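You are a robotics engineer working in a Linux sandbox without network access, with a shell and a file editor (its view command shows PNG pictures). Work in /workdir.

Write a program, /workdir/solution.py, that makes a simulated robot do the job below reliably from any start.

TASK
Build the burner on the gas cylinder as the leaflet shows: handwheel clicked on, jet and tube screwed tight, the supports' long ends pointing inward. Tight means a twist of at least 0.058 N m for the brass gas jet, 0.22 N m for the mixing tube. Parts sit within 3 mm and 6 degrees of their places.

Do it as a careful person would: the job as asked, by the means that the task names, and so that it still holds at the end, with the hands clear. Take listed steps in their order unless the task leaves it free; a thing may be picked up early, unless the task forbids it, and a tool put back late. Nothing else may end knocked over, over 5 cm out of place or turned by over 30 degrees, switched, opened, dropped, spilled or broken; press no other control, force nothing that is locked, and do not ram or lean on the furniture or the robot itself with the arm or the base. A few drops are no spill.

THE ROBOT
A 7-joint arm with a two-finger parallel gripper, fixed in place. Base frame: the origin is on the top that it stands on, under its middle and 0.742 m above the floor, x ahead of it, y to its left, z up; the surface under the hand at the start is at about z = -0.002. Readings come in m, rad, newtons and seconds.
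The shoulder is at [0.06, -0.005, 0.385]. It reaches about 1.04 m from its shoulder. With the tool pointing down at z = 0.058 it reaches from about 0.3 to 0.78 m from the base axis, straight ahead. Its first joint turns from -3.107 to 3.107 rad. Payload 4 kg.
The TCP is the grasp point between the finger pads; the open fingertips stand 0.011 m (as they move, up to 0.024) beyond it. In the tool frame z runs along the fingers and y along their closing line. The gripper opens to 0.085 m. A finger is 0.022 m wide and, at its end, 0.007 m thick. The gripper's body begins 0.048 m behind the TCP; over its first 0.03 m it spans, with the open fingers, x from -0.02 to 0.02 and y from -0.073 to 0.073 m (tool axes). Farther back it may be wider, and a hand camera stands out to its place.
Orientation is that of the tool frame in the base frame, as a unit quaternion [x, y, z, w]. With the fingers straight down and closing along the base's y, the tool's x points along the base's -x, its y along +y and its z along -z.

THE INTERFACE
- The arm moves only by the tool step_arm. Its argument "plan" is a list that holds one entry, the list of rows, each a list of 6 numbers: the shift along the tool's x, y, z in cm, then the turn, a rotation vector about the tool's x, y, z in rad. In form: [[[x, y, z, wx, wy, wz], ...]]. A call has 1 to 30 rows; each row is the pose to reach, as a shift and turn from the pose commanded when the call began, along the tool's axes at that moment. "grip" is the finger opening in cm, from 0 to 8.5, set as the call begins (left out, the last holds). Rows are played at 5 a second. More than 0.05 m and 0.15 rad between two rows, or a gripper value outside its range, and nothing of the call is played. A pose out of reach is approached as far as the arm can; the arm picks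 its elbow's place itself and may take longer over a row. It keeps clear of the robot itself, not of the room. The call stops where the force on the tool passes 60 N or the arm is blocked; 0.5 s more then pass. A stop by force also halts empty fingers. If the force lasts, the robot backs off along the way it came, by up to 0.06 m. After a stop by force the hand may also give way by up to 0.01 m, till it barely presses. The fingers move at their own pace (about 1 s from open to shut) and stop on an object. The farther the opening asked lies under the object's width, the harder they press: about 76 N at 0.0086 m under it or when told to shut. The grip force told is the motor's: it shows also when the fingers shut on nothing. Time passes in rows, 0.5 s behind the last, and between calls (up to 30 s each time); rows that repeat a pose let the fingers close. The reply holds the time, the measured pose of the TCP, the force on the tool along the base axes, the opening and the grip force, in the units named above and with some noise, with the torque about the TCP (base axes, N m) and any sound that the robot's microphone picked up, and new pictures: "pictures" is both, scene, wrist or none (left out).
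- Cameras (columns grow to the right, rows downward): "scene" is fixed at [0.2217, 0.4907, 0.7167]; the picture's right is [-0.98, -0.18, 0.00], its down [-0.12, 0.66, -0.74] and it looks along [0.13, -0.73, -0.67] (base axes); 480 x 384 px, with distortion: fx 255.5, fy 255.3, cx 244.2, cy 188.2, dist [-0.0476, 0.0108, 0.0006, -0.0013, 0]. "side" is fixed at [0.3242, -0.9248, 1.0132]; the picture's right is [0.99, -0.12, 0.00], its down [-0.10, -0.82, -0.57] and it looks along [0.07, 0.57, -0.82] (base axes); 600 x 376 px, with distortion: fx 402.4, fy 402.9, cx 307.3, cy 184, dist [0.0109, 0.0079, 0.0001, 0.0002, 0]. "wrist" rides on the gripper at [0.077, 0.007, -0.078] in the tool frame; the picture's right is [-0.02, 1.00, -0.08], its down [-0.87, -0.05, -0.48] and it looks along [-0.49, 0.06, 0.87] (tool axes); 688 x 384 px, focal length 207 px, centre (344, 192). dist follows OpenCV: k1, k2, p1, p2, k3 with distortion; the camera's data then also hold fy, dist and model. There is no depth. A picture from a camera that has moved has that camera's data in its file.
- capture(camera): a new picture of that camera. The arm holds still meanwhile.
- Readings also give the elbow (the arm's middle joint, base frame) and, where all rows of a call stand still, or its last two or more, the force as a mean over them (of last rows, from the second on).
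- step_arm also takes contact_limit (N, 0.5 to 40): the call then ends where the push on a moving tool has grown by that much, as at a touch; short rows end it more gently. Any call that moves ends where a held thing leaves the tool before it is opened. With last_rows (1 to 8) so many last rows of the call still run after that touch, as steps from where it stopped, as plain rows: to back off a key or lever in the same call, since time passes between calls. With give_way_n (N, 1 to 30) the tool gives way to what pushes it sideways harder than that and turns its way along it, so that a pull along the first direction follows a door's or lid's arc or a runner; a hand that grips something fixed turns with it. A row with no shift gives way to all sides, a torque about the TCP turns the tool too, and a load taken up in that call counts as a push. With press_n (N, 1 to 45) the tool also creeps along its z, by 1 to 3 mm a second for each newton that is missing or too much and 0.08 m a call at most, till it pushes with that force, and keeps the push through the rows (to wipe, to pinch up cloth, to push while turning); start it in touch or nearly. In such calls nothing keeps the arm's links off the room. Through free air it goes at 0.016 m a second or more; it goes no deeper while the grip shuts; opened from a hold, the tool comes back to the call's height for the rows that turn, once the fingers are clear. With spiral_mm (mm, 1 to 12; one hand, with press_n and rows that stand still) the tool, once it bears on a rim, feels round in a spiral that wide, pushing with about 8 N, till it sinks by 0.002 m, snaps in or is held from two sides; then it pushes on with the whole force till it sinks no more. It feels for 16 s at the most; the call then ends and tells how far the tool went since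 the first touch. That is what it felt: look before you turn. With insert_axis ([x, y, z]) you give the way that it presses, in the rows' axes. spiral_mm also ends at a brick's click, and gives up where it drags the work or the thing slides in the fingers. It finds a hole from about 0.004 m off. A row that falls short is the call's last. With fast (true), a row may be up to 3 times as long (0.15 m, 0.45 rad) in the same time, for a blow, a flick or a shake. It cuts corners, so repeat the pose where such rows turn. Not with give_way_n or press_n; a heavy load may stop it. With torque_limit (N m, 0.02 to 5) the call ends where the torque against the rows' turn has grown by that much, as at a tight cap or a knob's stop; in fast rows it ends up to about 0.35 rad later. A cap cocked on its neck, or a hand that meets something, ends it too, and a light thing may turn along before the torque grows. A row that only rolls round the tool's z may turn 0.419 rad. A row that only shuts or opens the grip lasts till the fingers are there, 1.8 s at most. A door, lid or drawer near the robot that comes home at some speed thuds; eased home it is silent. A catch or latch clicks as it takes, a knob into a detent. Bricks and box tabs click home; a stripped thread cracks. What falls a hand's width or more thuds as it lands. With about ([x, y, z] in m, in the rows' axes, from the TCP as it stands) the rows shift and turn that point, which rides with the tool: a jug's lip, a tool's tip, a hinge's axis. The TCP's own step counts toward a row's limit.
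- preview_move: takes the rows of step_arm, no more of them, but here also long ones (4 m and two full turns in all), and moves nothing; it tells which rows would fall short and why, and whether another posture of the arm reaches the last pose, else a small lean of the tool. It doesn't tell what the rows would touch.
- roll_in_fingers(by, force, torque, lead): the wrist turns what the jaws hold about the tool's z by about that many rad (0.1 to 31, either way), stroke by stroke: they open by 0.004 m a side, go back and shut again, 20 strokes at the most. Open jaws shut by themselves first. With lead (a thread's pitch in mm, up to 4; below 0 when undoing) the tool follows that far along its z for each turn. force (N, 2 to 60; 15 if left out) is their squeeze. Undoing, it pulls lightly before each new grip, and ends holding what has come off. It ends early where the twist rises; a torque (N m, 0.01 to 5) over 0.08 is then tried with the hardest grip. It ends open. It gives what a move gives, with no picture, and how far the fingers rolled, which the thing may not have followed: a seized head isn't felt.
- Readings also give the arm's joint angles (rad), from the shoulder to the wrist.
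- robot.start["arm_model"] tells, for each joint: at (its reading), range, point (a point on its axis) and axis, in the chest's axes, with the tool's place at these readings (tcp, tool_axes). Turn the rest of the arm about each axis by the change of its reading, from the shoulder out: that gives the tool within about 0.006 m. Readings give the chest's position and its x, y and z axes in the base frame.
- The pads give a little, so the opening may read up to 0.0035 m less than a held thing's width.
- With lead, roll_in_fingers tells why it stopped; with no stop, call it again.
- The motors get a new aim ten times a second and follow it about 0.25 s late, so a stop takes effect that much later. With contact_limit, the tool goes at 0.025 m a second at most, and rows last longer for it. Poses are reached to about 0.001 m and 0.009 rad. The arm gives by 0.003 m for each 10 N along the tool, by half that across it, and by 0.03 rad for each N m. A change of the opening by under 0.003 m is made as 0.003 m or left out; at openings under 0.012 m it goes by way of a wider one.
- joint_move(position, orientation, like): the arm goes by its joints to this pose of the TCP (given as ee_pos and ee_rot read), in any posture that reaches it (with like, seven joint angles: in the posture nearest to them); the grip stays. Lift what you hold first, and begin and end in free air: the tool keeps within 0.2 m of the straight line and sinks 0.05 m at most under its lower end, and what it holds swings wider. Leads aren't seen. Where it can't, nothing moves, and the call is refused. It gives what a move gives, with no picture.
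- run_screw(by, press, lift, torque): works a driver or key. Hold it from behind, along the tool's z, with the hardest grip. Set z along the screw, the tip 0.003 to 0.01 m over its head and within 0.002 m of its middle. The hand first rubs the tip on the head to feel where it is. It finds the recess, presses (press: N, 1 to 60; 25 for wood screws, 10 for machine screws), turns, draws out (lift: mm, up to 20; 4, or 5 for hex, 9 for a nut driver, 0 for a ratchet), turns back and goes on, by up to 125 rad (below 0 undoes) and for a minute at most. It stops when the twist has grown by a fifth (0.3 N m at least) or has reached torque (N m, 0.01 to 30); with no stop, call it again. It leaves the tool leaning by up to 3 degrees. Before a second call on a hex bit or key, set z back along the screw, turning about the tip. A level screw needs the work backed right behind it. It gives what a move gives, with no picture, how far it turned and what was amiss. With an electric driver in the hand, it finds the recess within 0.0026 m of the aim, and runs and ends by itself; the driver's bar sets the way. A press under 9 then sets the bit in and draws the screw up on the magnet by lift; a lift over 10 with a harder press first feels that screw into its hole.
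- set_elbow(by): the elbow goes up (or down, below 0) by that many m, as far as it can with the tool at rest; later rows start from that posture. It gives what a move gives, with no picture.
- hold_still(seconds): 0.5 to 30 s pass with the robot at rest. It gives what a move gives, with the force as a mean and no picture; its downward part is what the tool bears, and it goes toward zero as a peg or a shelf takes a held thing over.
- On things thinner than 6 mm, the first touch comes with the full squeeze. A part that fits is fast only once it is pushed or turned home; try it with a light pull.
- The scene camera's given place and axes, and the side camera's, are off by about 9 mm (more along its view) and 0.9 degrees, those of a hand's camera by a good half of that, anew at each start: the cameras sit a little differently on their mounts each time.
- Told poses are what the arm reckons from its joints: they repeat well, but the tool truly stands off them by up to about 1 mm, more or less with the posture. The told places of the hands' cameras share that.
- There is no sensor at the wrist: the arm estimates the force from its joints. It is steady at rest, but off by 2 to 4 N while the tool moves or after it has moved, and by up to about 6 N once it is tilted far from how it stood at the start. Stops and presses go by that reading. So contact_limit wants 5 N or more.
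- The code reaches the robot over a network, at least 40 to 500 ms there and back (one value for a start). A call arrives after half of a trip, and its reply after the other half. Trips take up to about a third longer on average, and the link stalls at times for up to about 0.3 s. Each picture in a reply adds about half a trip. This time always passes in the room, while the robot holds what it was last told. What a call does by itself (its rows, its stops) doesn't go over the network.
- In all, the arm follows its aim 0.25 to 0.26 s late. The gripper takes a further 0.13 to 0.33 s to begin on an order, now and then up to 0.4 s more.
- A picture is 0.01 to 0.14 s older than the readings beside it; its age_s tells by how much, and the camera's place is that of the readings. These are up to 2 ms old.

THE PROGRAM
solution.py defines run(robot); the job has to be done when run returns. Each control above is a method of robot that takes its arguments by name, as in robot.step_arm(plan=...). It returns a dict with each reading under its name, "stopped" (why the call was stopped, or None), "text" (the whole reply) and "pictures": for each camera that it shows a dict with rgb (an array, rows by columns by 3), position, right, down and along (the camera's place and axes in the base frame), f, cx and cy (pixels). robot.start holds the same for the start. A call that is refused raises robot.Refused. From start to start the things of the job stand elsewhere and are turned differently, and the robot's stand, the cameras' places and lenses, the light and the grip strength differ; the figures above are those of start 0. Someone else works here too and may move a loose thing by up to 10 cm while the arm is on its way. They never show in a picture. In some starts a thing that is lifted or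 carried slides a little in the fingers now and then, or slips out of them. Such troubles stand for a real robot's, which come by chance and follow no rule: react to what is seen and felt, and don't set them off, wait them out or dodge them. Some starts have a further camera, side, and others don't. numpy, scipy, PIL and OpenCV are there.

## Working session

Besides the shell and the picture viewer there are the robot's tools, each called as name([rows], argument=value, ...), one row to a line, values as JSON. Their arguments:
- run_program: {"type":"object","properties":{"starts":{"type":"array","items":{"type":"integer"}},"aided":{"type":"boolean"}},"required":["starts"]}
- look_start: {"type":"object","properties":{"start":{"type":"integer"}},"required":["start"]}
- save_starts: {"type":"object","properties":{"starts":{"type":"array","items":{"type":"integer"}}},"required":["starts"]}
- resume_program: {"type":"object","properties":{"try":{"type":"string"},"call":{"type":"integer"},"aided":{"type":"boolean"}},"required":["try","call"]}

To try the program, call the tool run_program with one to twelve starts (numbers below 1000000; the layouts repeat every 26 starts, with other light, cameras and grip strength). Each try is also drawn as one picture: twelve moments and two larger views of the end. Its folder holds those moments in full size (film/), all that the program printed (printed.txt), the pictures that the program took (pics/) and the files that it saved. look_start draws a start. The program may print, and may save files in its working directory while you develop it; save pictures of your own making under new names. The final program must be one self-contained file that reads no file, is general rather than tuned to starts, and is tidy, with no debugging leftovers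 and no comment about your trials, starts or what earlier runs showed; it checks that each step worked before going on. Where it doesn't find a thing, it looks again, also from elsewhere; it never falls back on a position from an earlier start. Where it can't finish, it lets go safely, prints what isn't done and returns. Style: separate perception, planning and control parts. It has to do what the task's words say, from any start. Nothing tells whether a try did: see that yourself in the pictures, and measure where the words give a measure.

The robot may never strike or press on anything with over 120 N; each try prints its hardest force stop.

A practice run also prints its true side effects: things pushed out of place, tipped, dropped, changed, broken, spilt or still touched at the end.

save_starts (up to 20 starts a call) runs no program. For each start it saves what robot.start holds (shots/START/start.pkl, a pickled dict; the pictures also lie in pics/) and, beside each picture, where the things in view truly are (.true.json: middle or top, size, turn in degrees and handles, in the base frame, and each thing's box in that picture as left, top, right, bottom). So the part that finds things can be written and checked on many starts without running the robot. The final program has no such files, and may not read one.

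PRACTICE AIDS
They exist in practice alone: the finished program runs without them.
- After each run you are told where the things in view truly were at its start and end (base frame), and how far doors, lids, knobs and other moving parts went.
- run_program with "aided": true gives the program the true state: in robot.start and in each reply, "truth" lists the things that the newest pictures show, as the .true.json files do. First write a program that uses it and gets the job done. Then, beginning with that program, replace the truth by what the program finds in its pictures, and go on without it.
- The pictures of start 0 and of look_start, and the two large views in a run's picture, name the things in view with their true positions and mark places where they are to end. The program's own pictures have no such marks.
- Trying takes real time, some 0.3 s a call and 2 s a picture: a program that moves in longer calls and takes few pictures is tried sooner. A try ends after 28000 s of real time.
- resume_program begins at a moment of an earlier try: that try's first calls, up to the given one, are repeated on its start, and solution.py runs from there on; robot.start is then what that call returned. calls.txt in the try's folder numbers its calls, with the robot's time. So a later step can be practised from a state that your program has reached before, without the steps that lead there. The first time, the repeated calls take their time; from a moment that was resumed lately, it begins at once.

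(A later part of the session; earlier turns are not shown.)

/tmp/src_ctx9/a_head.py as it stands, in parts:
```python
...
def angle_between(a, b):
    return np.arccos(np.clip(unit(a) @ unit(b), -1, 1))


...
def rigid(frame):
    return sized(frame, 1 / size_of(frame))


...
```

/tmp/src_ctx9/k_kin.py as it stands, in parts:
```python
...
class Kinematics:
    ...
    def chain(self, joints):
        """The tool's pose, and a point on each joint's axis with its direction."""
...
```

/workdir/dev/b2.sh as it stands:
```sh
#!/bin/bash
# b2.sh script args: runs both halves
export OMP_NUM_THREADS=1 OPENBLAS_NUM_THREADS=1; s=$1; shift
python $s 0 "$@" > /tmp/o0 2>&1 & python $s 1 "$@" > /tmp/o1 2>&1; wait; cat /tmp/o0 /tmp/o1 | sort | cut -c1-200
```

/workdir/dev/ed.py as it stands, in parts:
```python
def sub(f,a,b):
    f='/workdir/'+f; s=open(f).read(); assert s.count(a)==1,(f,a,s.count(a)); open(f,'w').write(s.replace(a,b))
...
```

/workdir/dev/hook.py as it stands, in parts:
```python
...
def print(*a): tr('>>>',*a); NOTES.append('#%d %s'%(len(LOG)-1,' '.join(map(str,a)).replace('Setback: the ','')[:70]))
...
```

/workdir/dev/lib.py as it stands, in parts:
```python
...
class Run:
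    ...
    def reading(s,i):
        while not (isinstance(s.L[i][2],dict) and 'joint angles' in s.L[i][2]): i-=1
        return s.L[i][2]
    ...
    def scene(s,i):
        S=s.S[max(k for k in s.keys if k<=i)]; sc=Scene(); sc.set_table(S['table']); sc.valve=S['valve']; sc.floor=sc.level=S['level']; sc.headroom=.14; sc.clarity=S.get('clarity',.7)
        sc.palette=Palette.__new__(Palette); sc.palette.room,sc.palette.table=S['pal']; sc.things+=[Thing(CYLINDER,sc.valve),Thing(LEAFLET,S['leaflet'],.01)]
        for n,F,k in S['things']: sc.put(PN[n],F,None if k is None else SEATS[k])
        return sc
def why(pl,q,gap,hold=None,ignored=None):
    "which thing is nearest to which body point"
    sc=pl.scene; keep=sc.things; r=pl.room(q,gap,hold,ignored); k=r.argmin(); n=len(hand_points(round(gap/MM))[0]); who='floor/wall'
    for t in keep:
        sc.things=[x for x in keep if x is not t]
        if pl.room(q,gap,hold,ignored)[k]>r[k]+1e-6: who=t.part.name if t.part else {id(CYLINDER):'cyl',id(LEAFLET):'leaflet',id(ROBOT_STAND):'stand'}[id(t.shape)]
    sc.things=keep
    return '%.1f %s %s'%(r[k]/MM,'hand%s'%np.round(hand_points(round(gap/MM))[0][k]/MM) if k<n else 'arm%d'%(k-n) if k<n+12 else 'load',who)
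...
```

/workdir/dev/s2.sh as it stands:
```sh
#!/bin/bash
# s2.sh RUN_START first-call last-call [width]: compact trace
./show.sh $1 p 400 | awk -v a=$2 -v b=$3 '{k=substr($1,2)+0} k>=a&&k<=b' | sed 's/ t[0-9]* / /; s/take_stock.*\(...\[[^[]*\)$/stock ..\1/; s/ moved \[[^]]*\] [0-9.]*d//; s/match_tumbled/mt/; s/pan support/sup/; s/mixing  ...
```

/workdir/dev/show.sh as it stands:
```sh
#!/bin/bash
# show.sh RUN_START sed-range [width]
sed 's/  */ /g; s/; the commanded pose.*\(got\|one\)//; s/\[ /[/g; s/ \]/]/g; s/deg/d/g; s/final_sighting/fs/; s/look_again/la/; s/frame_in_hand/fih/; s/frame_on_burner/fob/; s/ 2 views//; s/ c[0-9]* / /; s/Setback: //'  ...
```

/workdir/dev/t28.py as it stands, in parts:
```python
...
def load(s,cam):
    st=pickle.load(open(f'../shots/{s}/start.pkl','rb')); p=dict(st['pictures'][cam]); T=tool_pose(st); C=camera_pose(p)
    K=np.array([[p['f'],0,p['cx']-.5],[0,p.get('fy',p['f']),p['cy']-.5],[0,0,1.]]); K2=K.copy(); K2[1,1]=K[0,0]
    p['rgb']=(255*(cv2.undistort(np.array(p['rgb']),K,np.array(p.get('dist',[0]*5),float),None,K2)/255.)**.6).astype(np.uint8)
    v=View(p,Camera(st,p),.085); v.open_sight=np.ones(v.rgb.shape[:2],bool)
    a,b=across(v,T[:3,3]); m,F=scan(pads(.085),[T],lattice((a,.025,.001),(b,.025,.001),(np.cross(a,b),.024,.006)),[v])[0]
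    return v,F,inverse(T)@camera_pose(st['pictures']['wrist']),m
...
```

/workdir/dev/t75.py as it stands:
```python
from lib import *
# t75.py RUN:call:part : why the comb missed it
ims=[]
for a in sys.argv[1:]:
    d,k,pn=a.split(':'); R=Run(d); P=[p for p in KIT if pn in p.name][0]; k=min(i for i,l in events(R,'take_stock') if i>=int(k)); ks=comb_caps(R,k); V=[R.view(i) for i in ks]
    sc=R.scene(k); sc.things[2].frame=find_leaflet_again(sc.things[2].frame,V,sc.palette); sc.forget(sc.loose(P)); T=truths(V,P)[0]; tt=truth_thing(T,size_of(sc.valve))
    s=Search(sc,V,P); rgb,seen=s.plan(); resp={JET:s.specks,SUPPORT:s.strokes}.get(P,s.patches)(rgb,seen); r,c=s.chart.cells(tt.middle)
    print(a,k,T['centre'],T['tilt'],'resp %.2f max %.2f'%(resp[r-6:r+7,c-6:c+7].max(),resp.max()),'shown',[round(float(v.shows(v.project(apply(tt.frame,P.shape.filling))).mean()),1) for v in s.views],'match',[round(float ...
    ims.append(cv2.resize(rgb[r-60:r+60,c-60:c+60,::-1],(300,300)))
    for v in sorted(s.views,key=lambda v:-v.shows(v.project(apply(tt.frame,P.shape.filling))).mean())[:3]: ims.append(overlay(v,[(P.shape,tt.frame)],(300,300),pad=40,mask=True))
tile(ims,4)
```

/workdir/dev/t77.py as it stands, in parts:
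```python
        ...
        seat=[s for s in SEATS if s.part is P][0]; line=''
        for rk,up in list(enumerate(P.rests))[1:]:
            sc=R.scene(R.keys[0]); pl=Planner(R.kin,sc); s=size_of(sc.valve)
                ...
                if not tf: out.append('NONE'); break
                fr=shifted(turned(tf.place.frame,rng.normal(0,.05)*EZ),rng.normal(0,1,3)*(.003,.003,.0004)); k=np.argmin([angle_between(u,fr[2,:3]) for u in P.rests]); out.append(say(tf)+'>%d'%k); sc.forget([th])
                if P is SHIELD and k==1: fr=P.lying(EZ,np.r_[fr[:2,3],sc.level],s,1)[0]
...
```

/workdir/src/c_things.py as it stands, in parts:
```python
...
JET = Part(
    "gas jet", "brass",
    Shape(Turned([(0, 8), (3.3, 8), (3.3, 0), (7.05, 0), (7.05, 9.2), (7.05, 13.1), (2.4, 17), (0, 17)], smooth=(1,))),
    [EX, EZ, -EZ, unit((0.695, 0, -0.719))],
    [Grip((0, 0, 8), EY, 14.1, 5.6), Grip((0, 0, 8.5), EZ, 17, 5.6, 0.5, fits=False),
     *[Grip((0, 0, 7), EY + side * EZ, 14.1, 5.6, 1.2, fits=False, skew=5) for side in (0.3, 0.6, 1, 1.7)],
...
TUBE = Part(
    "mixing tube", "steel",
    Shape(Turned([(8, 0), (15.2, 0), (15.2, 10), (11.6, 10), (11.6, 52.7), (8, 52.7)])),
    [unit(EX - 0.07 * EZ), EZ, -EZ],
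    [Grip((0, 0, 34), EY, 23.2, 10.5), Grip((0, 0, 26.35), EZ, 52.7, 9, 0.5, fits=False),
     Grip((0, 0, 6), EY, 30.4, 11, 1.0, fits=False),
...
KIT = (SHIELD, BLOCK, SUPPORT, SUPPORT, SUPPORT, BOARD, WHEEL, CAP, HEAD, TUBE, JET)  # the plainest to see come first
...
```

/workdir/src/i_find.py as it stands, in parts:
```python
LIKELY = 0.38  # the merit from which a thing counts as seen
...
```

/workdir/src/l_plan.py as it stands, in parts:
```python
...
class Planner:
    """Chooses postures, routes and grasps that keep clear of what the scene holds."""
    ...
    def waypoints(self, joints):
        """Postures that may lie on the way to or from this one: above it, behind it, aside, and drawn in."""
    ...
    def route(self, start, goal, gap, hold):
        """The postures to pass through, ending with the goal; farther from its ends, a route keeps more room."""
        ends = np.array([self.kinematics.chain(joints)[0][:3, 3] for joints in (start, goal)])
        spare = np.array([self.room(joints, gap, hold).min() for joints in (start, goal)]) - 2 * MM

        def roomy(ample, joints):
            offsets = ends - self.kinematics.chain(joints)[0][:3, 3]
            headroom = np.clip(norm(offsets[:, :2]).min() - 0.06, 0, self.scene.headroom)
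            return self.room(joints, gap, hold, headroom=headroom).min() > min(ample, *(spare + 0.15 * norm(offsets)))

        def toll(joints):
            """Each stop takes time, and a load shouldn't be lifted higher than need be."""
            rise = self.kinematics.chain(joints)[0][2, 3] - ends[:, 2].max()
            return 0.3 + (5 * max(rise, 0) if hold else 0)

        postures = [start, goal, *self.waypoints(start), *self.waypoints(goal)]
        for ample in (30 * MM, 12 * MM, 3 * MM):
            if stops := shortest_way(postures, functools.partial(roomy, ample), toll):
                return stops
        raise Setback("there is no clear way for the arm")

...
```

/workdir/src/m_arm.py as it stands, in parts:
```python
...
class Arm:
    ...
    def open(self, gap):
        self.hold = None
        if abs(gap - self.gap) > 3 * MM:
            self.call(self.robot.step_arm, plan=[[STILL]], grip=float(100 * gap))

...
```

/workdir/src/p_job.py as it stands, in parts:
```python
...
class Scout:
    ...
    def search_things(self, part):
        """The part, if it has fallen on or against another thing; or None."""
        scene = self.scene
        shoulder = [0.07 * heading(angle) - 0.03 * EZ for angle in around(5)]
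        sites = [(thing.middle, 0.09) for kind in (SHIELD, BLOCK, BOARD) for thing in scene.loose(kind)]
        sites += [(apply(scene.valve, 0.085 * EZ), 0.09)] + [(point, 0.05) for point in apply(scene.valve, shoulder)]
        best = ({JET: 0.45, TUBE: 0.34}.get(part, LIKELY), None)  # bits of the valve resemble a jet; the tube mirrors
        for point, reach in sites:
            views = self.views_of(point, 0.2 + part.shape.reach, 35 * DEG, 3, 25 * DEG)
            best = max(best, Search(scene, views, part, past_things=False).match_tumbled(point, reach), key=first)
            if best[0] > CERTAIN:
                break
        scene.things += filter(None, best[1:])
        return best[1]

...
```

```bash
cd /workdir/dev; ./s2.sh 029_113 185 215 200; cat ../src/i_find.py
```

```text
#188 la shield ag 0.60 at [0.182 -0.044 0.008] err [0.6 -1. -1.1] 0.0d
#188 detour None
#196 stopped in row 6: TOUCH [1.6, -0.5, 3.6]
#200 drag tilt 36 way [0.028 0.028 0.]
#201 stock ..cap[0.11 0.27]
#202 la shield 1 views ag 0.68 at [0.209 -0.013 0.009] err [0.4 0.5 -0.1] 0.0d
#202 pick shield grip 1 3.4 2.1 [55, 50]
#203 >>> there is no clear way for the arm.
#205 stopped in row 3: TOUCH [0.5, 0.6, 0.8]


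LIKELY = 0.38  # the merit from which a thing counts as seen
CERTAIN = 0.5
REACH = 1.15  # nothing is looked for beyond this distance from the robot


def resting_moves(frame, shape):
    """The freedoms of a thing that rests on a level face."""
    return [slide(EX, 5 * MM), slide(EY, 5 * MM), slide(EZ, 0.5 * MM), swing(EZ, apply(frame, shape.middle), 10 * DEG)]


def free_moves(frame, shape):
    middle = apply(frame, shape.middle)
    return [slide(axis, 5 * MM) for axis in np.eye(3)] + [swing(axis, middle, 5 * DEG) for axis in np.eye(3)]


def loose_fit(shape, frame, views):
    """A fit from a frame that may be well off in every way."""
    return fit(shape, frame, views, [2 * move for move in free_moves(frame, shape)], (7, 5, 4, *WINDOWS))


def best_fit(shape, frames, views, freedoms):
    """The agreement and the frame of the best fit that starts from one of the frames."""
    fitted = [fit(shape, frame, views, freedoms(frame, shape)) for frame in frames]
    return max(((agreement(shape, frame, views), frame) for frame in fitted), key=first)


def tint_contrast(thing, view):
    """How much more of a tint the view has inside the thing's outline than round it."""
    inside = view.cover(thing.hulls(), 0)
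    rim = view.cover(thing.hulls(), 2 + int(0.3 * np.sqrt(inside.sum() / np.pi))) & ~view.cover(thing.hulls(), 1)
    return view.tint[inside].sum() / (1 + inside.sum()) - view.tint[rim].sum() / (1 + np.sum(rim & view.open_sight))


def surroundings(rgb, radius):
    """The tones that the picture would have without things of up to this radius in pixels."""
    return tones_of(cv2.medianBlur(np.ascontiguousarray(rgb), 2 * int(min(1.2 * radius + 8, 120)) + 1))


class Search:
    """Looks in a set of views for one more part of a kind, past the things that the scene already holds."""

    def __init__(self, scene, views, part, past_things=True):
        self.scene, self.part, self.shape = scene, part, part.shape
        others = [thing for thing in scene.things if thing.part not in (part, *TRAY_TOPS) or thing.seat]
        self.views = [view.past(others) for view in views] if past_things else views
        self.attuned = {}
        self.chart = Chart(scene.valve[:3, 3], 0.75, 2.5 * MM)
        self.grid = self.chart.grid(scene.level + 0.01)
        self.radius = self.shape.reach / self.chart.cell

    def plan(self):
        """The table as seen from straight above, and which cells were seen; the others get the table's colour."""
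        total = weights = 0
        for view in self.views:
            rgb, shown = self.chart.draw(view, view.rgb, self.grid)
            drop, distance = view.eye[2] - self.scene.level, norm(self.grid - view.eye)
            weight = (shown & (distance < 2.2 * drop)) * (drop / distance ** 2) ** 3
            total, weights = total + rgb * weight[..., None], weights + weight
        rgb, seen = (total / np.maximum(weights, 1e-9)[..., None]).astype(np.uint8), weights > 0
        wooden = seen & (self.scene.palette.woodiness(tones_of(rgb)) > WOOD_SHARE)
        rgb[~seen] = (blur(rgb * wooden[..., None], 25) / (blur(wooden, 25)[..., None] + 1e-6))[~seen]
        return rgb, seen

    def cue(self, rgb, seen):
        """For each cell, how much it looks like the part's colour on a wooden ground."""
        palette, ground = self.scene.palette, surroundings(rgb, self.radius)
        return seen * palette.likeness(self.part.colour, tones_of(rgb), ground) * ramp(palette.woodiness(ground), 0.5, 0.75)

    def patches(self, rgb, seen):
        """For each cell, how much it looks like the middle of a patch of the part's size and colour."""
        cue = self.cue(rgb, seen)
        inner, outer = (blur(cue, share * self.radius) / (blur(seen, share * self.radius) + 0.1) for share in (0.4, 1.1))
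        return inner - outer

    def specks(self, rgb, seen):
        """The same for a tiny part, which shows edges in all directions, unlike the wood's grain."""
        edges = np.sort([blur(edges, 0.5 * self.radius) for edges in self.edges(rgb, seen)], axis=0)
        return self.patches(rgb, seen) + 2 * edges[:EDGE_BINS // 2].mean(axis=0) - 0.15

    @staticmethod
    def edges(rgb, seen):
        return edge_maps(2 * vivid(rgb)) * ndimage.binary_erosion(seen) / np.float32(255)

    def stamp(self, maps, offsets):
        """For each cell, the mean of the maps, each read at its offset from the cell."""
        cells = np.round(offsets / self.chart.cell).astype(int)
        return sum(np.roll(values, (-row, -column), axis=(0, 1)) for values, (column, row, _) in zip(maps, cells)) / len(cells)

    def outlines(self, rgb, seen):
        """For each cell, how well the edges round it match the outline of the part lying flat."""
        edges, best = self.edges(rgb, seen), 0
        for frame in self.part.lying(EZ, np.zeros(3), size_of(self.scene.valve), 48):
            points, directions = self.shape.edges(apply(inverse(frame), 2 * EZ), 0.015)
            bins = edge_bin(np.cross(directions @ frame[:3, :3].T, EZ))
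            best = np.maximum(best, self.stamp([edges[k] for k in bins], apply(frame, points)))
        return best - 0.15

    def strokes(self, rgb, seen):
        """For each cell, how well the part lying there would be filled with thin strokes of its colour."""
        thin = blur(ndimage.white_tophat(self.cue(rgb, seen), 11), 1.5)
        best = 0
        for up in self.part.rests:
            for frame in self.part.lying(up, np.zeros(3), size_of(self.scene.valve), 36):
                best = np.maximum(best, self.stamp(itertools.repeat(thin), apply(frame, self.shape.filling[::6])))
        return best

    def lies(self, spot):
        """The frames in which the part may lie at a spot: a list for each of its faces and for each surface."""
        scale, spot = size_of(self.scene.valve), np.r_[spot[:2], self.scene.level]
        trays = [thing.part for thing in self.scene.things
                 if thing.part in TRAY_TOPS and thing.distance(spot[None])[0] < 0.01]
        return [self.part.lying(up, spot + height * scale * EZ, scale, 24 if self.part.round else 72)
                for up in self.part.rests for height in [0] + [TRAY_TOPS[tray] for tray in trays]]

    def guesses(self):
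        """The lies that the part may be near, place by place, the likeliest first."""
        for block in self.scene.all(BLOCK) if self.part is SUPPORT else ():
            leans = [pose(BLOCK_TOP * MM * EZ, rotation(angle * EZ) @ rotation(-3 * DEG * EY)) for angle in around(2)]
            yield [[block.frame @ slot @ lean for lean in leans] for slot in SLOTS]
        signs = {JET: self.specks, SUPPORT: self.strokes, BOARD: self.outlines, BLOCK: self.outlines}
        response = signs.get(self.part, self.patches)(*self.plan())
        response *= ramp(polygon_distance(self.grid[..., :2], self.scene.table), 0, -0.05) * (norm(self.grid) < REACH)
        spots, strengths = self.chart.peaks(response, self.shape.reach, 15 if self.part is JET else 6, self.scene.level)
        yield from map(self.lies, spots[strengths > 0.1])

    def attune(self, view, point, step):
        """The view made fit for a scan in such steps: with coarser edges, and tinted where it has the part's colour."""
        pixel = 1.25 ** round(np.log(view.pixel(point)) / np.log(1.25))
        if (view, pixel, step) not in self.attuned:
            attuned = self.attuned[view, pixel, step] = view.coarser(step / pixel / 1.3)
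            ground = surroundings(view.rgb, 1.2 * self.shape.reach / pixel)
            attuned.tint = view.open_sight * self.scene.palette.likeness(self.part.colour, view.tones, ground)
        return self.attuned[view, pixel, step]

    def views_on(self, points, step):
        """The nearest views that show most of the points, made fit for a scan in such steps."""
        showing = [view for view in self.views if view.shows(view.project(points)).mean() > 0.5]
        nearest = sorted(showing, key=lambda view: view.pixel(points[0]))[:3]
        return [self.attune(view, points[0], step) for view in nearest]

    def rate(self, frame, views):
        """How well the views bear out the part's edges and colour in this frame, and the thing that it then is."""
        sunk = max(self.scene.level - apply(frame, self.shape.corners)[:, 2].min(), 0)
        thing = Thing(self.shape, shifted(frame, sunk * EZ), part=self.part)
        if self.scene.taken(apply(thing.frame, self.shape.filling)).mean() > 0.4:
            return 0.0, None
        edges = agreement(self.shape, shifted(thing.frame, -min(sunk, MM) * EZ), views)
        colour = np.mean([tint_contrast(thing, view) for view in views])
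        return 0.7 * edges + 0.3 * colour, thing

    def match(self, frames):
        """The rating of the part near one of these frames; it may lean a little."""
        points, step = apply(frames[0], self.shape.filling), min(0.07 * self.shape.reach, 2.5 * MM)
        views = self.views_on(points, step)
        if not views:
            return 0.0, None
        step, reach = max(step, 1.3 * views[0].pixel(points[0])), 7 * MM + 0.5 * self.shape.reach
        scanned = scan(self.shape, frames, lattice((EX, reach, step), (EY, reach, step)), views)
        fitted = [fit(self.shape, frame, views, resting_moves(frame, self.shape)) for _, frame in scanned[:4]]
        merit, thing = max((self.rate(frame, views) for frame in fitted), key=first)
        leaning = thing and self.rate(loose_fit(self.shape, thing.frame, views), views)
        return leaning if leaning and leaning[0] > merit + 0.07 else (merit, thing)

    def match_tumbled(self, middle, reach):
        """The rating of the part in any attitude, at rest on whatever is within this reach of the middle."""
        shape, step = self.shape, min(0.13 * self.shape.reach, 6 * MM)
        chart = Chart(middle, reach + shape.reach, 2 * MM)
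        relief = self.scene.relief(chart.grid(middle[2] + 0.03))
        spots = lattice((EX, reach, step), (EY, reach, step))
        spots = spots[norm(spots) < reach] + middle * (1, 1, 0)
        views, tries = self.views_on(spots + middle[2] * EZ, step), []
        for frame in self.part.tumbled(size_of(self.scene.valve)) if len(views) > 1 else ():
            body = apply(frame, np.vstack([shape.corners[::2], shape.filling[::2]]))
            rises = np.max(relief[chart.cells(spots[:, None] + body)] - body[:, 2], axis=1)
            tries += scan(shape, [frame], spots + np.outer(rises, EZ), views)
        fitted = [loose_fit(shape, frame, views) for _, frame in sorted(tries, key=first)[-20:]]
        return max([(0.0, None)] + [self.rate(frame, views) for frame in fitted], key=first)

    def find(self, best=(0.0, None)):
        """The thing that is rated best, or None; a rating that is already at hand may be given."""
        guesses = self.guesses()
        while best[0] < CERTAIN and (lies := next(guesses, None)):
            best = max(best, *map(self.match, lies), key=first)
        return best[1] if best[0] > LIKELY else None

    def find_again(self, thing):
        """The same, for a part that was seen before; less proof is needed where it was then."""
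        merit, found = max(self.match([thing.frame]), *map(self.match, self.lies(thing.middle)), key=first)
        if merit < 0.75 * self.scene.clarity:
            tumbled = self.match_tumbled(thing.middle, 0.01 + 0.3 * self.shape.reach)
            merit, found = tumbled if tumbled[0] > merit + 0.07 else (merit, found)
        return self.find((merit + 0.06, found))


def find_missing(scene, views, parts=KIT):
    for part in parts:
        if scene.lacks(part):
            scene.things += filter(None, [Search(scene, views, part).find()])


def take_stock(scene, views):
    """Looks afresh for everything loose."""
    scene.forget(scene.loose())
    find_missing(scene, views)


def look_again(scene, views, thing):
    """Brings a thing and the parts next to it up to date; gives the thing as it is now, or None."""
    near = [other for other in scene.loose() if norm(other.middle - thing.middle) < 0.15 and other.part not in TRAY_TOPS]
    current = None
    for other in sorted(near, key=lambda other: KIT.index(other.part)):
        scene.forget([other])
        found = Search(scene, views, other.part).find_again(other)
        scene.things += filter(None, [found or other is not thing and other])
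        current = found if other is thing else current
    if current:
        find_missing(scene, views, [thing.part])
    return current


def across(view, point):
    """Two directions across the line of sight to the point."""
    return axes_from(point - view.eye, view.pose[:3, 0]).T[:2]


def final_sighting(part, frame, view):
    """The part's frame as a view from just before the grasp corrects it, or None if it isn't there."""
    sideways = across(view, apply(frame, part.shape.middle))
    _, found = scan(part.shape, [frame], lattice(*[(way, 3 * MM, 0.75 * MM) for way in sideways]), [view])[0]
    found = fit(part.shape, found, [view], [slide(way, 2 * MM) for way in sideways], windows=(2, 1.5, 1.2))
    return found if agreement(part.shape, found, [view]) > 0.2 else None


def frame_in_hand(part, frame, view):
    """Where a held part is in the tool frame, given where it should be: it may have slid or swung between the pads."""
    x, y, z = view.tool[:3, :3].T
    pinch, expected = apply(view.tool, (fingertip(view.gap) - 6 * MM) * EZ), view.tool @ frame
    upward = unit(EZ - y * y[2])

    def freedoms(slip):
        return lambda *_: [slide(x, 0.7 * MM), slide(y, 0.3 * MM), slide(z, 0.7 * MM), slide(upward, slip),
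                           swing(x, pinch, 0.5 * DEG), swing(y, pinch, slip / 0.05), swing(z, pinch, 0.5 * DEG)]

    stayed = best_fit(part.shape, [expected], [view], freedoms(1 * MM))
    swung = [turned(expected, angle * DEG * y, pinch) for angle in range(-30, 31, 5)]
    scanned = scan(part.shape, swung, lattice((x, 2 * MM, MM), (upward, 12 * MM, MM)), [view])
    slipped = best_fit(part.shape, [frame for _, frame in scanned[:3]], [view], freedoms(4 * MM))
    return inverse(view.tool) @ (slipped if slipped[0] > stayed[0] + 0.22 else stayed)[1]


def shows_through(thing, valve, views):
    """How well the views bear out those edges of the valve that the thing would cover."""
    matches = [0.0]
    for view in views:
        points, pixels, normals = view.outline(VALVE, valve, spacing=1.5)
        covered = thing.hides(points, view.eye) & view.shows(pixels)
        if covered.any():
            misses, clarity = view.nearest_edges(pixels[covered], normals[covered], 1.5)
            matches.extend(clarity * np.exp(-(misses / 0.8) ** 2))
    return np.mean(matches)


def frame_on_burner(part, home, views, scene):
    """The frame of a part that sits on its place or askew over it, or None."""
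    x, y, z = rigid(home)[:3, :3].T
    match, frame = best_fit(part.shape, [shifted(home, rise * MM * z) for rise in (0, 3, 6)], views, free_moves)
    if match < 0.7 * scene.clarity:
        leans = [np.zeros(3)] + [tilt * DEG * (x * np.cos(angle) + y * np.sin(angle))
                                 for tilt in (10, 20) for angle in around(8)]
        scanned = scan(part.shape, [shifted(turned(home, lean), part.stroke / 2 * z) for lean in leans],
                       lattice((x, 6 * MM, 2 * MM), (y, 6 * MM, 2 * MM), (z, part.stroke / 2 + 4 * MM, 2 * MM)), views)
        askew = best_fit(part.shape, [frame for _, frame in scanned[:4]], views, free_moves)
        if askew[0] > match + 0.1:
            match, frame = askew
    too_warm = part.colour == "black" and wood_share(part.shape, frame, views, scene.palette) > 0.45
    too_deep = difference(home, frame)[0] @ z < -4 * MM
    bare_stud = part is JET and shows_through(Thing(part.shape, frame), scene.valve, views) > 0.8 * scene.clarity
    return None if match < 0.56 * scene.clarity or too_warm or too_deep or bare_stud else frame
```

```bash
cd /workdir/dev; cat > t80.py <<'E'
from lib import *
R=Run('029_113'); sc=R.scene(202); pl=Planner(R.kin,sc)
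for i in (199,200,203,205,206):
    q=R.q(i); g=R.reading(i)['finger_gap']; print(i,R.L[i][0],R.kin.chain(q)[0][:3,3],'gap',g,why(pl,q,max(g,0)),q)
q=R.q(200)
for w in pl.waypoints(q): print(why(pl,w,0.0),R.kin.chain(w)[0][:3,3])
E
python t80.py; python t75.py 029_111:307:tube
```

```text
199 step_arm [ 0.221 -0.023  0.055] gap 0.0 1.6 hand[ 18.  64. -98.] cyl [-1.052  1.04  -0.188  2.431  2.321 -0.279 -0.332]
200 step_arm [ 0.22  -0.053  0.096] gap 0.0 1.8 hand[  9.  64. -98.] cyl [-0.986  0.864 -0.017  2.389  2.464 -0.531 -0.435]
203 step_arm [ 0.22  -0.052  0.096] gap 0.0712 -0.2 hand[ 14.  69. -63.] cyl [-0.984  0.864 -0.017  2.389  2.464 -0.532 -0.435]
205 step_arm [ 0.217 -0.063  0.118] gap 0.0712 -2.4 hand[ 18.  64. -98.] cyl [-0.963  0.789  0.049  2.368  2.531 -0.642 -0.476]
206 joint_move [ 0.218 -0.063  0.168] gap 0.0712 9.1 hand[  0.  69. -60.] cyl [-0.925  0.618  0.098  2.367  2.62  -0.799 -0.588]
12.5 hand[-18.  64. -78.] cyl [ 0.22  -0.053  0.146]
48.3 hand[-14.  58. -54.] cyl [ 0.22  -0.053  0.216]
64.0 load stand [ 0.22  -0.053  0.296]
47.5 arm11 stand [ 0.22  -0.053  0.395]
4.6 hand[ 14.  58. -54.] cyl [ 0.22 -0.1   0.16]
-8.2 hand[-8. 15. 21.] cyl [ 0.32  -0.053  0.136]
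60.4 load stand [ 0.32  -0.053  0.316]
41.4 arm11 stand [0.22  0.047 0.316]
1.4 hand[ 14. -58. -54.] stand [ 0.12  -0.053  0.316]
32.9 hand[ 14.  33. -18.] cyl [ 0.22  -0.153  0.136]
58.5 load stand [ 0.22  -0.153  0.316]
-7.8 hand[  0.  58. -54.] cyl [ 0.243 -0.088  0.119]
-6.3 hand[  7.  26. -18.] cyl [ 0.27  -0.129  0.159]
66.3 load stand [ 0.502 -0.488  0.72 ]
66.3 load stand [ 0.31  -0.375  0.523]
029_111:307:tube 336 [0.527, -0.401, 0.005] 94 resp 0.39 max 0.52 shown [0.8, 1.0, 0.0, 0.0, 0.0, 0.0, 0.0, 0.0, 0.0, 0.0, 0.0] match [0.34, 0.33, 0.32] found None
```

```bash
cd /workdir/dev; time ./b2.sh t77.py JET TUBE SHIELD SUPPORT
```

```text
Still running in the background as job /tmp/bash_jobs.1000/28a8bd13aa4d (pid 14288).
```

View /workdir/dev/v.png

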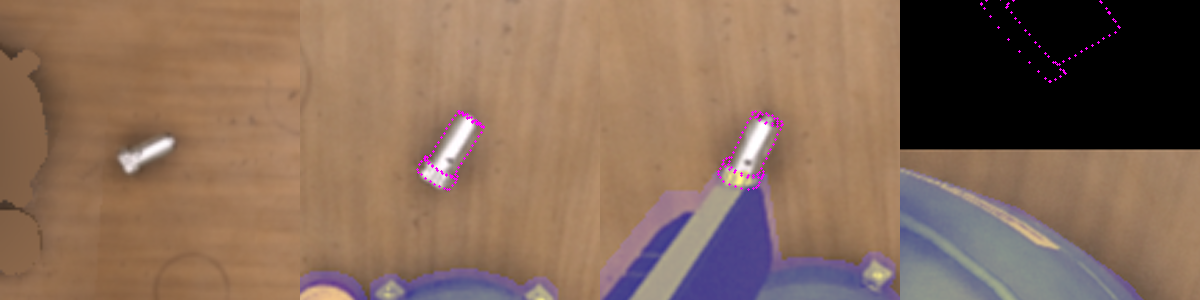

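```bash
cat /tmp/bash_jobs.1000/28a8bd13aa4d/stdout; cat /workdir/dev/b2.sh; ls -la /tmp/b2* 2>/dev/null; tail -n 20 /tmp/o0.txt /tmp/o1.txt 2>/dev/null
```

```text
#!/bin/bash
# b2.sh script args: runs both halves
export OMP_NUM_THREADS=1 OPENBLAS_NUM_THREADS=1; s=$1; shift
python $s 0 "$@" > /tmp/o0 2>&1 & python $s 1 "$@" > /tmp/o1 2>&1; wait; cat /tmp/o0 /tmp/o1 | sort | cut -c1-200
```

```bash
cat /tmp/o0 /tmp/o1 | cut -c1-220; cd /workdir; cat src/c_things.py
```

```text
jet 111  | 1: g7 29/29>1, ON g0 9/9 28s | 2: g0 18/18>2, g0 9/9>2, g0 9/9>2, g0 9/9>2 571s | 3: g2 42/17>2, g0 9/9>2, g0 9/9>2, g0 9/9>2 461s
tube 111  | 1: ON g0 18/18 5s | 2: g2 27/59>0, g0 5/5>0, ON g0 40/54 33s
shield 111  | 1: ON g0 40/36 2s | 2: g1 64/41>0, ON g0 40/36 9s
support 111  | 1: g2 9/9>1, ON g2 63/27 8s | 2: g8 29/29>2, ON g0 31/36 4s | 3: g0 27/27>3, g0 18/18>3, ON g0 45/36 13s
jet 112  | 1: ON g0 9/9 9s | 2: g0 18/18>2, g0 9/9>2, g0 9/9>2, g0 9/9>2 567s | 3: g8 16/63>1, g0 9/9>0, ON g0 45/45 56s
tube 112  | 1: ON g0 0/0 1s | 2: g2 36/50>0, ON g0 49/45 29s
shield 112  | 1: ON g0 40/36 2s | 2: g1 64/45>0, ON g0 31/45 8s
support 112  | 1: NONE 4s | 2: g0 5/5>2, ON g0 58/9 11s | 3: g0 18/18>3, ON g0 27/54 4s
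jet 114  | 1: NONE 7s | 2: g0 0/0>2, g0 9/9>2, g0 9/9>2, g0 9/9>2 444s | 3: g2 57/9>1, ON g0 45/45 10s


# The kit's measures at its nominal size; the actual size is measured on the cylinder.
# The valve's frame sits on top of its flange, with x along the spindle.
FLANGE_HEIGHT = 184.0
BOSS_TOP = 15.3
STUD_TOP = 23.5
SPINDLE_LEVEL = -21.0
SPINDLE_TIP = 109.8
POST_RADIUS = 85.0
POST_TOP = 9.7
POST_ANGLES = (60 * DEG, 180 * DEG, -60 * DEG)
BOARD_TOP = 11.5
BLOCK_TOP = 13.4
SPINDLE = pose(SPINDLE_LEVEL * MM * EZ, axes_from(EX, EZ))
POSTS = [pose(POST_RADIUS * MM * heading(angle), rotation(angle * EZ)) for angle in POST_ANGLES]
UPRIGHT_SHEET = pose(axes=axes_from(-EY, EX))

POST_SOLIDS = [solid for post in POSTS for solid in (
    Prism(rectangle(-10, 10, -6.15, 6.15), -45, POST_TOP, post),
    Mouth(rectangle(-8, 8, -4.18, 4.18), POST_TOP, post))]
VALVE = Shape(
    Turned([(0, -5.66), (18.48, -5.66), (18.48, 0), (7.55, 0), (7.55, 14), (6.6, BOSS_TOP), (2.95, BOSS_TOP),
            (2.95, 22.5), (2.1, STUD_TOP), (0, STUD_TOP)], smooth=(4, 6, 7)),
    Turned([(0, 16), (5.4, 16), (5.4, 88.8), (3.7, 88.8), (3.7, 108.2), (2.3, SPINDLE_TIP), (0, SPINDLE_TIP)],
           SPINDLE, smooth=(1, 3, 4)),
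    *POST_SOLIDS)
RING = Shape(Turned([(84, -50), (91, -50), (91, -47), (84, -47)]), VALVE.solids[0])
CYLINDER = Shape(
    Turned([(0, -184), (83, -184), (83, -166), (92, -148), (96, -128), (96, -90), (88, -46), (83, -46), (81, -63),
            (65, -51.4), (45, -42.8), (15, -36), (15, -6), (0, -6)]),
    *[Prism([(84, -184), (101, -184), (101, -178), (84, -170)], -8, 8, turned(UPRIGHT_SHEET, (angle + 45 * DEG) * EZ))
      for angle in around(4)],
    *VALVE.solids)
SLOTS = [pose(np.array([6.9, y, 0]) * MM) for y in (0, -58.1, 58.1)]
LEAFLET = Shape(Prism([(-96, 0), (96, 0), (57, 267)], -213, 213, pose(axes=axes_from(EX, EY)), plain=(1,)))
TABLE_TOP = np.array(rectangle(-640, 640, -443, 443)) * MM
ROBOT_STAND = Shape(
    Prism(rectangle(-90, 122, -130, 217), 68, 102),
    Turned([(0, -10), (118, -10), (118, 15), (70, 15), (70, 102), (0, 102)]),
    Turned([(0, 102), (50, 102), (50, 430), (0, 430)], pose(60 * MM * EX)),
    Turned([(0, 102), (26, 102), (26, 810), (100, 810), (100, 1200), (0, 1200)], pose((-56 * MM, 170 * MM, 0))))


class Grip:
    """A way to pinch a part: at a point (mm), along a closing line, over a width (mm).

    reach is how far the fingertips go below that point (mm); fits says whether the part can be put on like this.
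    A skew pinch spans more than the width (mm) until it has turned the part into line.
    play is how much wider than that the fingers come and go (mm).
    """

    def __init__(self, point, line, width, reach, cost=0.0, fits=True, skew=0, play=14):
        self.point, self.line, self.cost, self.fits = np.array(point) * MM, unit(line), cost, fits
        self.width, self.reach, self.skew, self.play = width * MM, reach * MM, skew * MM, play * MM


class Part:
    """A loose part. Its frame sits in the middle of the end that goes on first, with z toward the other end.

    rests lists which of its directions point up when it lies; stroke is how far it slides onto its place (mm).
    """

    def __init__(self, name, colour, shape, rests, grips=(), stroke=0, round_=True):
        self.name, self.colour, self.shape, self.rests, self.grips = name, colour, shape, rests, grips
        self.stroke, self.round = stroke * MM, round_

    def spins(self, frame):
        """The frames in which the part looks the same."""
        return [frame @ pose(axes=rotation(angle * EZ)) for angle in around(24 if self.round else 1)]

    def lying(self, up, spot, scale, turns):
        """The frames of the part at rest on a spot with the given direction up, turned in so many ways."""
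        axes = axes_from(up, EX if abs(up[2]) == 1 else EZ).T * scale
        foot = np.r_[(axes @ self.shape.middle)[:2], (self.shape.corners @ axes[2]).min()]
        return [pose(spot, rotation(angle * EZ)) @ pose(-foot, axes)
                for angle in around(1 if self.round and abs(up[2]) == 1 else turns)]

    def tumbled(self, scale):
        """The frames of the part on the origin in attitudes of all kinds; a flat part isn't taken to stand on end."""
        if self.round:
            tilts = np.linspace(0, np.pi, 13)
            ups = [(np.round((np.sin(tilt), 0, np.cos(tilt)), 9), 1 + int(23 * np.sin(tilt))) for tilt in tilts]
        else:
            ups = [(unit(heading(angle) + lean), 36) for angle in around(12) for lean in lattice((EZ, 0.5, 0.25))]
        return [frame for up, turns in ups for frame in self.lying(up, np.zeros(3), scale, turns)]


WHEEL = Part(
    "handwheel", "red",
    Shape(Turned([(0, 12), (4.2, 12), (4.2, 0), (15.85, 0), (15.85, 13.4), (15.5, 21.8), (13, 24), (0, 24)],
                 smooth=(1, 5))),
    [EX, EZ, -EZ], [Grip((0, 0, 12), EY, 32, 10), Grip((0, 0, 12), EZ, 24, 10, 0.5, fits=False)], 13.6)
JET = Part(
    "gas jet", "brass",
    Shape(Turned([(0, 8), (3.3, 8), (3.3, 0), (7.05, 0), (7.05, 9.2), (7.05, 13.1), (2.4, 17), (0, 17)], smooth=(1,))),
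    [EX, EZ, -EZ, unit((0.695, 0, -0.719))],
    [Grip((0, 0, 8), EY, 14.1, 5.6), Grip((0, 0, 8.5), EZ, 17, 5.6, 0.5, fits=False),
     *[Grip((0, 0, 7), EY + side * EZ, 14.1, 5.6, 1.2, fits=False, skew=5) for side in (0.3, 0.6, 1, 1.7)],
     *[Grip((0, 0, 7.5), rotation(angle * DEG * EX) @ EY, 14.1, 2.5, 3.0, fits=False, skew=min(angle / 4, 5), play=5)
       for angle in range(0, 91, 10)]], 5.3)
SHIELD = Part(
    "wind shield", "steel",
    Shape(Turned([(8.2, 0), (22, 0), (62.8, 11.8), (62.8, 25.4), (59.6, 25.4), (59.6, 14.5), (23.2, 3.2), (8.2, 3.2)])),
    [EZ, unit(EX + 0.25 * EZ), -EZ],
    [Grip((60.8, 0, 21.2), EX, 4, 5), Grip((35.5, 0, 7.5), (54.6, 0, 13), 56.5, 3.5, fits=False)], 32.3)
TUBE = Part(
    "mixing tube", "steel",
    Shape(Turned([(8, 0), (15.2, 0), (15.2, 10), (11.6, 10), (11.6, 52.7), (8, 52.7)])),
    [unit(EX - 0.07 * EZ), EZ, -EZ],
    [Grip((0, 0, 34), EY, 23.2, 10.5), Grip((0, 0, 26.35), EZ, 52.7, 9, 0.5, fits=False),
     Grip((0, 0, 6), EY, 30.4, 11, 1.0, fits=False),
     *[Grip((0, 0, 31), EY + side * EZ, 23.2, 10, 1.5, fits=False, skew=14) for side in (0.25, 0.5)]], 22.9)
HEAD = Part(
    "burner head", "brass",
    Shape(Turned([(12.2, 0), (17, 0), (17, 12), (28, 13.6), (28, 27.3), (21.45, 27.3), (21.45, 21.4), (6.3, 21.4),
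                  (6.3, 15), (12.2, 15)])),
    [EZ, EX, -EZ, unit((13.6, 0, 11))], [Grip((0, 0, 20.5), EY, 56, 9), Grip((0, 0, 19), EY, 56, 6.5, 0.5)], 13.8)
CAP = Part(
    "burner cap", "black",
    Shape(Turned([(0, 0), (20.5, 0), (20.5, 6), (27.8, 6), (27.8, 14.3), (0, 16.4)])),
    [EZ, EX, -EZ], [Grip((0, 0, 10.2), EY, 55.6, 3.2), Grip((0, 0, 9.5), EY, 55.6, 5.5, 0.5, fits=False)], 5.7)
SUPPORT = Part(
    "pan support", "black",
    Shape(Prism(rectangle(-6.35, 6.35, 0, 93.2), -2.95, 2.95, UPRIGHT_SHEET, plain=(2,)),
          Prism([(-50.2, 106), (-50.2, 101.3), (-33.5, 93.2), (11.8, 93.2), (21.2, 98.8), (21.2, 106)],
                -2.95, 2.95, UPRIGHT_SHEET)),
    [EY, -EY, unit((101.3, 0, 43.85)), unit((-98.8, 0, 14.85))],
    [Grip((0, 0, 97), EY, 5.9, 14), Grip((0, 0, 68), EX, 12.7, 14, 0.5), Grip((0, 0, 64), EX, 12.7, 2.2, 1.5),
     Grip((-14.5, 0, 103.5), EX, 71.4, 7, 3.0), Grip((-23, 0, 99.6), EZ, 12.8, 2.2, 1.5, fits=False),
     *[Grip((x, 0, z), EY, 5.9, 7, 4.0, fits=False) for x, z in ((12, 100), (-40, 102), (0, 8))],
     Grip((13, 0, 99.6), EZ, 12.8, 2.2, 3.0, fits=False),
     *[Grip((0, 0, z), EX, 12.7, 2.2, 3.0, fits=False) for z in (10, 28, 46, 80)],
     *[Grip((0, 0, z), EX + side * EZ, 12.7, 2.2, 4.0, fits=False, skew=10) for z in (14, 45, 72) for side in (-0.45, 0.45)],
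     *[Grip((-30, 0, 100), EZ + side * EX, 12.8, 2.2, 4.0, fits=False, skew=10) for side in (-0.45, 0.45)]],
    24.4, round_=False)
BOARD = Part(
    "parts board", "wood",
    Shape(Prism(rectangle(-72.6, 72.6, -31.1, 31.1), 0, BOARD_TOP),
          Turned([(0, BOARD_TOP), (7, BOARD_TOP), (7, 25), (0, 25)]),
          Turned([(0, BOARD_TOP), (2.7, BOARD_TOP), (2.7, 18), (0, 18)], pose(-46 * MM * EX))),
    [EZ], round_=False)
BLOCK = Part(
    "slotted block", "wood",
    Shape(Prism(rectangle(-50.4, 50.4, -81.6, 81.6), 0, BLOCK_TOP),
          *[Prism(rectangle(-14.6, 14.6, -10.6, 10.6), BLOCK_TOP, 38.5, slot) for slot in SLOTS]),
    [EZ], round_=False)
TRAY_TOPS = {BOARD: BOARD_TOP * MM, BLOCK: BLOCK_TOP * MM}
KIT = (SHIELD, BLOCK, SUPPORT, SUPPORT, SUPPORT, BOARD, WHEEL, CAP, HEAD, TUBE, JET)  # the plainest to see come first

Thread = collections.namedtuple("Thread", "pitch travel squeeze torque")


class Seat:
    """A part's place on the burner, in the valve's frame; a threaded part is let go at the start of its thread.

    A part that stops less than the slack (mm) short of there has found its way in.
    """

    def __init__(self, part, frame, slack, thread=None, clicks=False):
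        self.part, self.frame, self.slack, self.thread, self.clicks = part, frame, slack * MM, thread, clicks
        self.start = frame @ pose((thread.travel if thread else 0) * EZ)


SEATS = (  # in the leaflet's order
    Seat(WHEEL, SPINDLE @ pose(96.7 * MM * EZ), 8, clicks=True),
    Seat(JET, pose(BOSS_TOP * MM * EZ), 2.5, Thread(pitch=1.0 * MM, travel=2.9 * MM, squeeze=15, torque=0.2)),
    Seat(SHIELD, pose(), 7),
    Seat(TUBE, pose(3.2 * MM * EZ), 3.5, Thread(pitch=1.5 * MM, travel=6.2 * MM, squeeze=32, torque=0.5)),
    Seat(HEAD, pose(42.1 * MM * EZ), 4),
    Seat(CAP, pose(63.7 * MM * EZ), 2.8),
    *[Seat(SUPPORT, post @ pose(-14.6 * MM * EZ), 13) for post in POSTS])


def fingertip(gap):
    """How far the fingertips stand beyond the TCP at this opening."""
    return np.sqrt(0.05715 ** 2 - (gap / 2 - 0.0045) ** 2) - 0.0328


def pads(gap):
    """The two finger pads, in the tool frame."""
    inner, tip = gap / 2 / MM - 0.2, fingertip(gap) / MM
    return Shape(Prism(rectangle(-10.2, 11, inner, inner + 7), tip - 37, tip),
                 Prism(rectangle(-10.2, 11, -inner - 7, -inner), tip - 37, tip))


def corners(low, high):
    return np.array(list(itertools.product(*zip(low, high))), float)


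def finger_hulls(gap):
    """Corner points of convex bodies that cover the fingers and the palm, in the tool frame."""
    inner, tip = gap / 2 / MM, fingertip(gap) / MM
    hulls = [corners((-11, inner, tip - 42), (11, inner + 7, tip)),
             corners((-8, inner, tip - 45), (8, inner + 15, tip - 3)),
             np.vstack([corners((-18, inner, tip - 50), (18, inner + 16, tip - 38)),
                        corners((-20, 4, -75), (20, 22, -65))]),
             np.vstack([corners((-14, inner + 5, tip - 55), (14, inner + 33, tip - 42)),
                        corners((-14, 20, -80), (14, 58 + 0.3 * inner, tip - 78))])]
    palm = np.vstack([corners((-20, -20, -60), (20, 20, -48)), corners((-32, -38, -78), (32, 38, -68))])
    return [hull * MM * (1, side, 1) for hull in hulls for side in (1, -1)] + [palm * MM]


WRIST_HULLS = [hull * MM for hull in (
    corners((-16, -18, -33), (16, 18, 0)) @ rotation(25 * DEG * EY) + (79, 0, -79),  # the camera
    corners((-53, -16, -120), (-28, 16, -79)),
    corners((-18, -64, -98), (18, 64, -78)),
    corners((30, -46, -165), (78, 46, -135)),
    *[corners((-41, -12, -160), (41, 12, -98)) @ rotation(angle * EZ) for angle in around(12)[:6]])]
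```

```bash
kill -- -$(cat /tmp/bash_jobs.1000/28a8bd13aa4d/pid); cd /workdir/dev; cat > t81.py <<'E'
import glob,pickle,sys,collections,numpy as np
C=collections.defaultdict(set)
for f in sorted(glob.glob('/workdir/runs/*/log.pkl'))[int(sys.argv[1])::2]:
    try: L=pickle.load(open(f,'rb'))
    except Exception: continue
    last={}
    for n,k,o in L:
        if isinstance(o,dict):
            for t in o.get('truth') or []:
                key=(t['name'],tuple(np.round(t['centre'],3)),round(t.get('tilt',0)))
                last[key]=last.get(key,0)+1
    for (nm,c,ti),n in last.items():
        if n>=3 and ti>15 and 'support' not in nm and c[2]<.04: C[nm.split()[-1]].add((ti//4*4,f.split('/')[3]))
for nm,s in C.items(): print(nm,sorted(collections.Counter(t for t,_ in s).items()))
E
time ./b2.sh t81.py
```

```text
cap [(180, 1)]
cap [(88, 1), (180, 1)]
handwheel [(88, 34), (92, 1), (128, 1), (180, 2)]
handwheel [(88, 34), (92, 2), (180, 1)]
head [(48, 1), (88, 4), (180, 2)]
head [(88, 1), (180, 1)]
jet [(88, 35), (96, 1), (136, 1)]
jet [(88, 36), (136, 1)]
shield [(172, 1), (180, 4)]
shield [(180, 1)]
tube [(92, 36), (96, 1)]
tube [(92, 36)]
real	0m9.939s
user	0m3.369s
sys	0m2.330s
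```

```bash
cd /workdir/dev; python - <<'E'
from ed import *
import re
s=open('t77.py').read()
s=s.replace("k=np.argmin([angle_between(u,fr[2,:3]) for u in P.rests])","k=np.argmin([abs(u[2]-rigid(fr)[2,2]) if P.round else angle_between(u,fr[2,:3]) for u in P.rests])").replace("list(enumerate(P.rests))[1:]","list(enumerate(P.rests))")
open('t77.py','w').write(s)
E
cat ed.py
sed -i 's/    \[EX, EZ, -EZ, unit((0.695, 0, -0.719))\],/    [EX, EZ, unit((0.695, 0, -0.719))],/' ../src/c_things.py
sed -i 's/for ample in (30 \* MM, 12 \* MM, 3 \* MM):/for ample in (30 * MM, 12 * MM, 3 * MM, 0.5 * MM):/' ../src/l_plan.py
time timeout 550 ./b2.sh t77.py JET
```

```text
def sub(f,a,b):
    f='/workdir/'+f; s=open(f).read(); assert s.count(a)==1,(f,a,s.count(a)); open(f,'w').write(s.replace(a,b))
def between(f,a,b,new):
    f='/workdir/'+f; s=open(f).read(); assert s.count(a)==1,(f,a,s.count(a)); i=s.index(a); j=s.index(b,i+1) if b else len(s); open(f,'w').write(s[:i]+new+s[j:])
jet 110  | 0: NONE 47s | 1: ON g0 36/36 5s | 2: g8 44/9>0, g0 9/9>0, ON g0 45/45 80s
jet 111  | 0: g0 18/18>0, ON g0 45/45 20s | 1: ON g0 18/18 9s | 2: g2 39/9>0, ON g0 45/45 14s
jet 112  | 0: ON g0 36/54 3s | 1: ON g0 18/18 3s | 2: g7 16/63>0, g0 9/9>0, g11 9/9>0, ON g0 45/45 304s
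jet 113  | 0: ON g0 54/36 7s | 1: ON g0 18/18 9s | 2: g12 56/37>2, g0 37/9>0, ON g0 36/54 75s
jet 114  | 0: g1 24/9>0, ON g0 45/45 21s | 1: ON g0 9/9 5s | 2: g9 44/9>0, g0 0/0>0, ON g0 36/54 68s
jet 115  | 0: NONE 59s | 1: ON g0 18/18 1s | 2: g0 37/9>0, ON g0 45/45 6s
real	8m56.128s
user	12m12.913s
sys	0m0.542s
```

```bash
cd /workdir/dev; cat t42.py; cat t61.py
```

```text
from lib import *
import collections
for a in sys.argv[1:]:
    d,i,k=a.split(':'); R=Run(d); sc=R.scene(int(i)); pl=Planner(R.kin,sc); seat=SEATS[int(k)]
    for th in [t for t in sc.loose() if t.part is seat.part]:
        print(th.middle,'z',unit(th.frame[:3,2]),'x',unit(th.frame[:3,0]),'level',sc.level,'valve',sc.valve[:3,3],'way',pl.way_off(th))
        C=collections.Counter()
        for least,hold,b in pl.options(th,th.part.grips):
            g=th.part.grips.index(hold.grip); r=b()
            if r is False: C[g,'fouls']+=1
            elif r: C[g,'ok']+=1
            else:
                tool=th.frame@inverse(hold.frame); ps=R.kin.postures(tool)
                C[g,'noIK' if not ps else why(pl,ps[0],opening_for(hold),None,th)]+=1
        for k_,v in list(C.items())[:40]: print(k_,v,end='; ')
from lib import *
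# planner Monte-Carlo: parts dropped along their carry: t61.py half n parts...
rng=np.random.default_rng(int(sys.argv[1])); N=int(sys.argv[2]); PS=[globals()[p] for p in sys.argv[3:]]
runs={}
for f in sorted(glob.glob('../runs/0[12]*/states.pkl')): runs[int(f.split('start')[1].split('/')[0])%26]=f.split('/')[2]
fails=[]; cnt=collections.Counter()
for lay,d in sorted(runs.items())[int(sys.argv[1])::2]:
    R=Run(d)
    if not R.keys: continue
    for P in PS:
        seat=[s for s in SEATS if s.part is P][0]
        for n in range(N):
            sc=R.scene(R.keys[0]); pl=Planner(R.kin,sc); s=size_of(sc.valve)
            for st in SEATS[:SEATS.index(seat)]: sc.forget(sc.loose(st.part)[:1]); sc.put(st.part,sc.valve@st.frame,st)
            if not sc.loose(P): break
            src=sc.loose(P)[0]; sc.forget([src])
            while True:
                u=rng.random(); spot=src.middle*(1-u)+u*apply(sc.valve,seat.frame[:3,3])+rng.normal(0,.06,3); spot[2]=sc.level
                up=P.rests[rng.integers(2 if P is SUPPORT else 3) if rng.random()<.7 or P is SUPPORT else 0]; fr=P.lying(up,spot,s,72); fr=fr[rng.integers(len(fr))]
                keep=sc.things[2].margin; sc.things[2].margin=0; dd=sc.distance(apply(fr,np.vstack([P.shape.corners,P.shape.filling]))).min(); sc.things[2].margin=keep
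                if dd>0: break
            th=sc.put(P,fr); t0=time.time(); tf=pl.fitting(th,seat); kind='direct'
            if not tf: tf=pl.detour(th,seat); kind='detour' if tf else 'none'
            if tf:
                try:
                    pl.route(R.q(0),tf.pick.free,opening_for(tf.hold),None); sc.forget([th]); pl.route(tf.pick.loaded,tf.place.loaded,width_of(tf.hold),tf.hold)
                except Setback: kind='noroute'
            cnt[P.name,kind]+=1
            if kind in('none','noroute'):
                near=min([t for t in sc.things if t is not th],key=lambda t:t.distance(apply(fr,P.shape.filling)).min())
                print(P.name,d[1:].replace('start',''),kind,th.middle.round(2),'up',np.round(up,1),'rv %.0f'%(norm((th.middle-sc.valve[:3,3])[:2])/MM),near.part.name if near.part else sc.things.index(near),'%.0f'%(dd/MM),flush=True); fails.append((d,P.name,fr))
pickle.dump(fails,open(f'/tmp/mc{sys.argv[1]}.pk','wb')); print('z',dict(cnt))
```

```bash
cd /workdir/dev; grep -n LIKELY ../src/*.py; python - <<'E'
from ed import *
sub('src/i_find.py','LIKELY = 0.38  # the merit from which a thing counts as seen','LIKELY = {part: 0.38 for part in KIT} | {TUBE: 0.33}  # the merit from which a thing counts as seen; the tube mirrors')
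sub('src/i_find.py','best[0] > LIKELY else','best[0] > LIKELY[self.part] else')
sub('src/p_job.py','best = ({JET: 0.45, TUBE: 0.34}.get(part, LIKELY), None)  # bits of the valve resemble a jet; the tube mirrors','best = (0.45 if part is JET else LIKELY[part], None)  # bits of the valve resemble a jet')
E
./build.sh none.py; python --version
```

```text
../src/i_find.py:3:LIKELY = 0.38  # the merit from which a thing counts as seen
../src/i_find.py:186:        return best[1] if best[0] > LIKELY else None
../src/p_job.py:134:        best = ({JET: 0.45, TUBE: 0.34}.get(part, LIKELY), None)  # bits of the valve resemble a jet; the tube mirrors
2376 solution.py
Python 3.13.15
```

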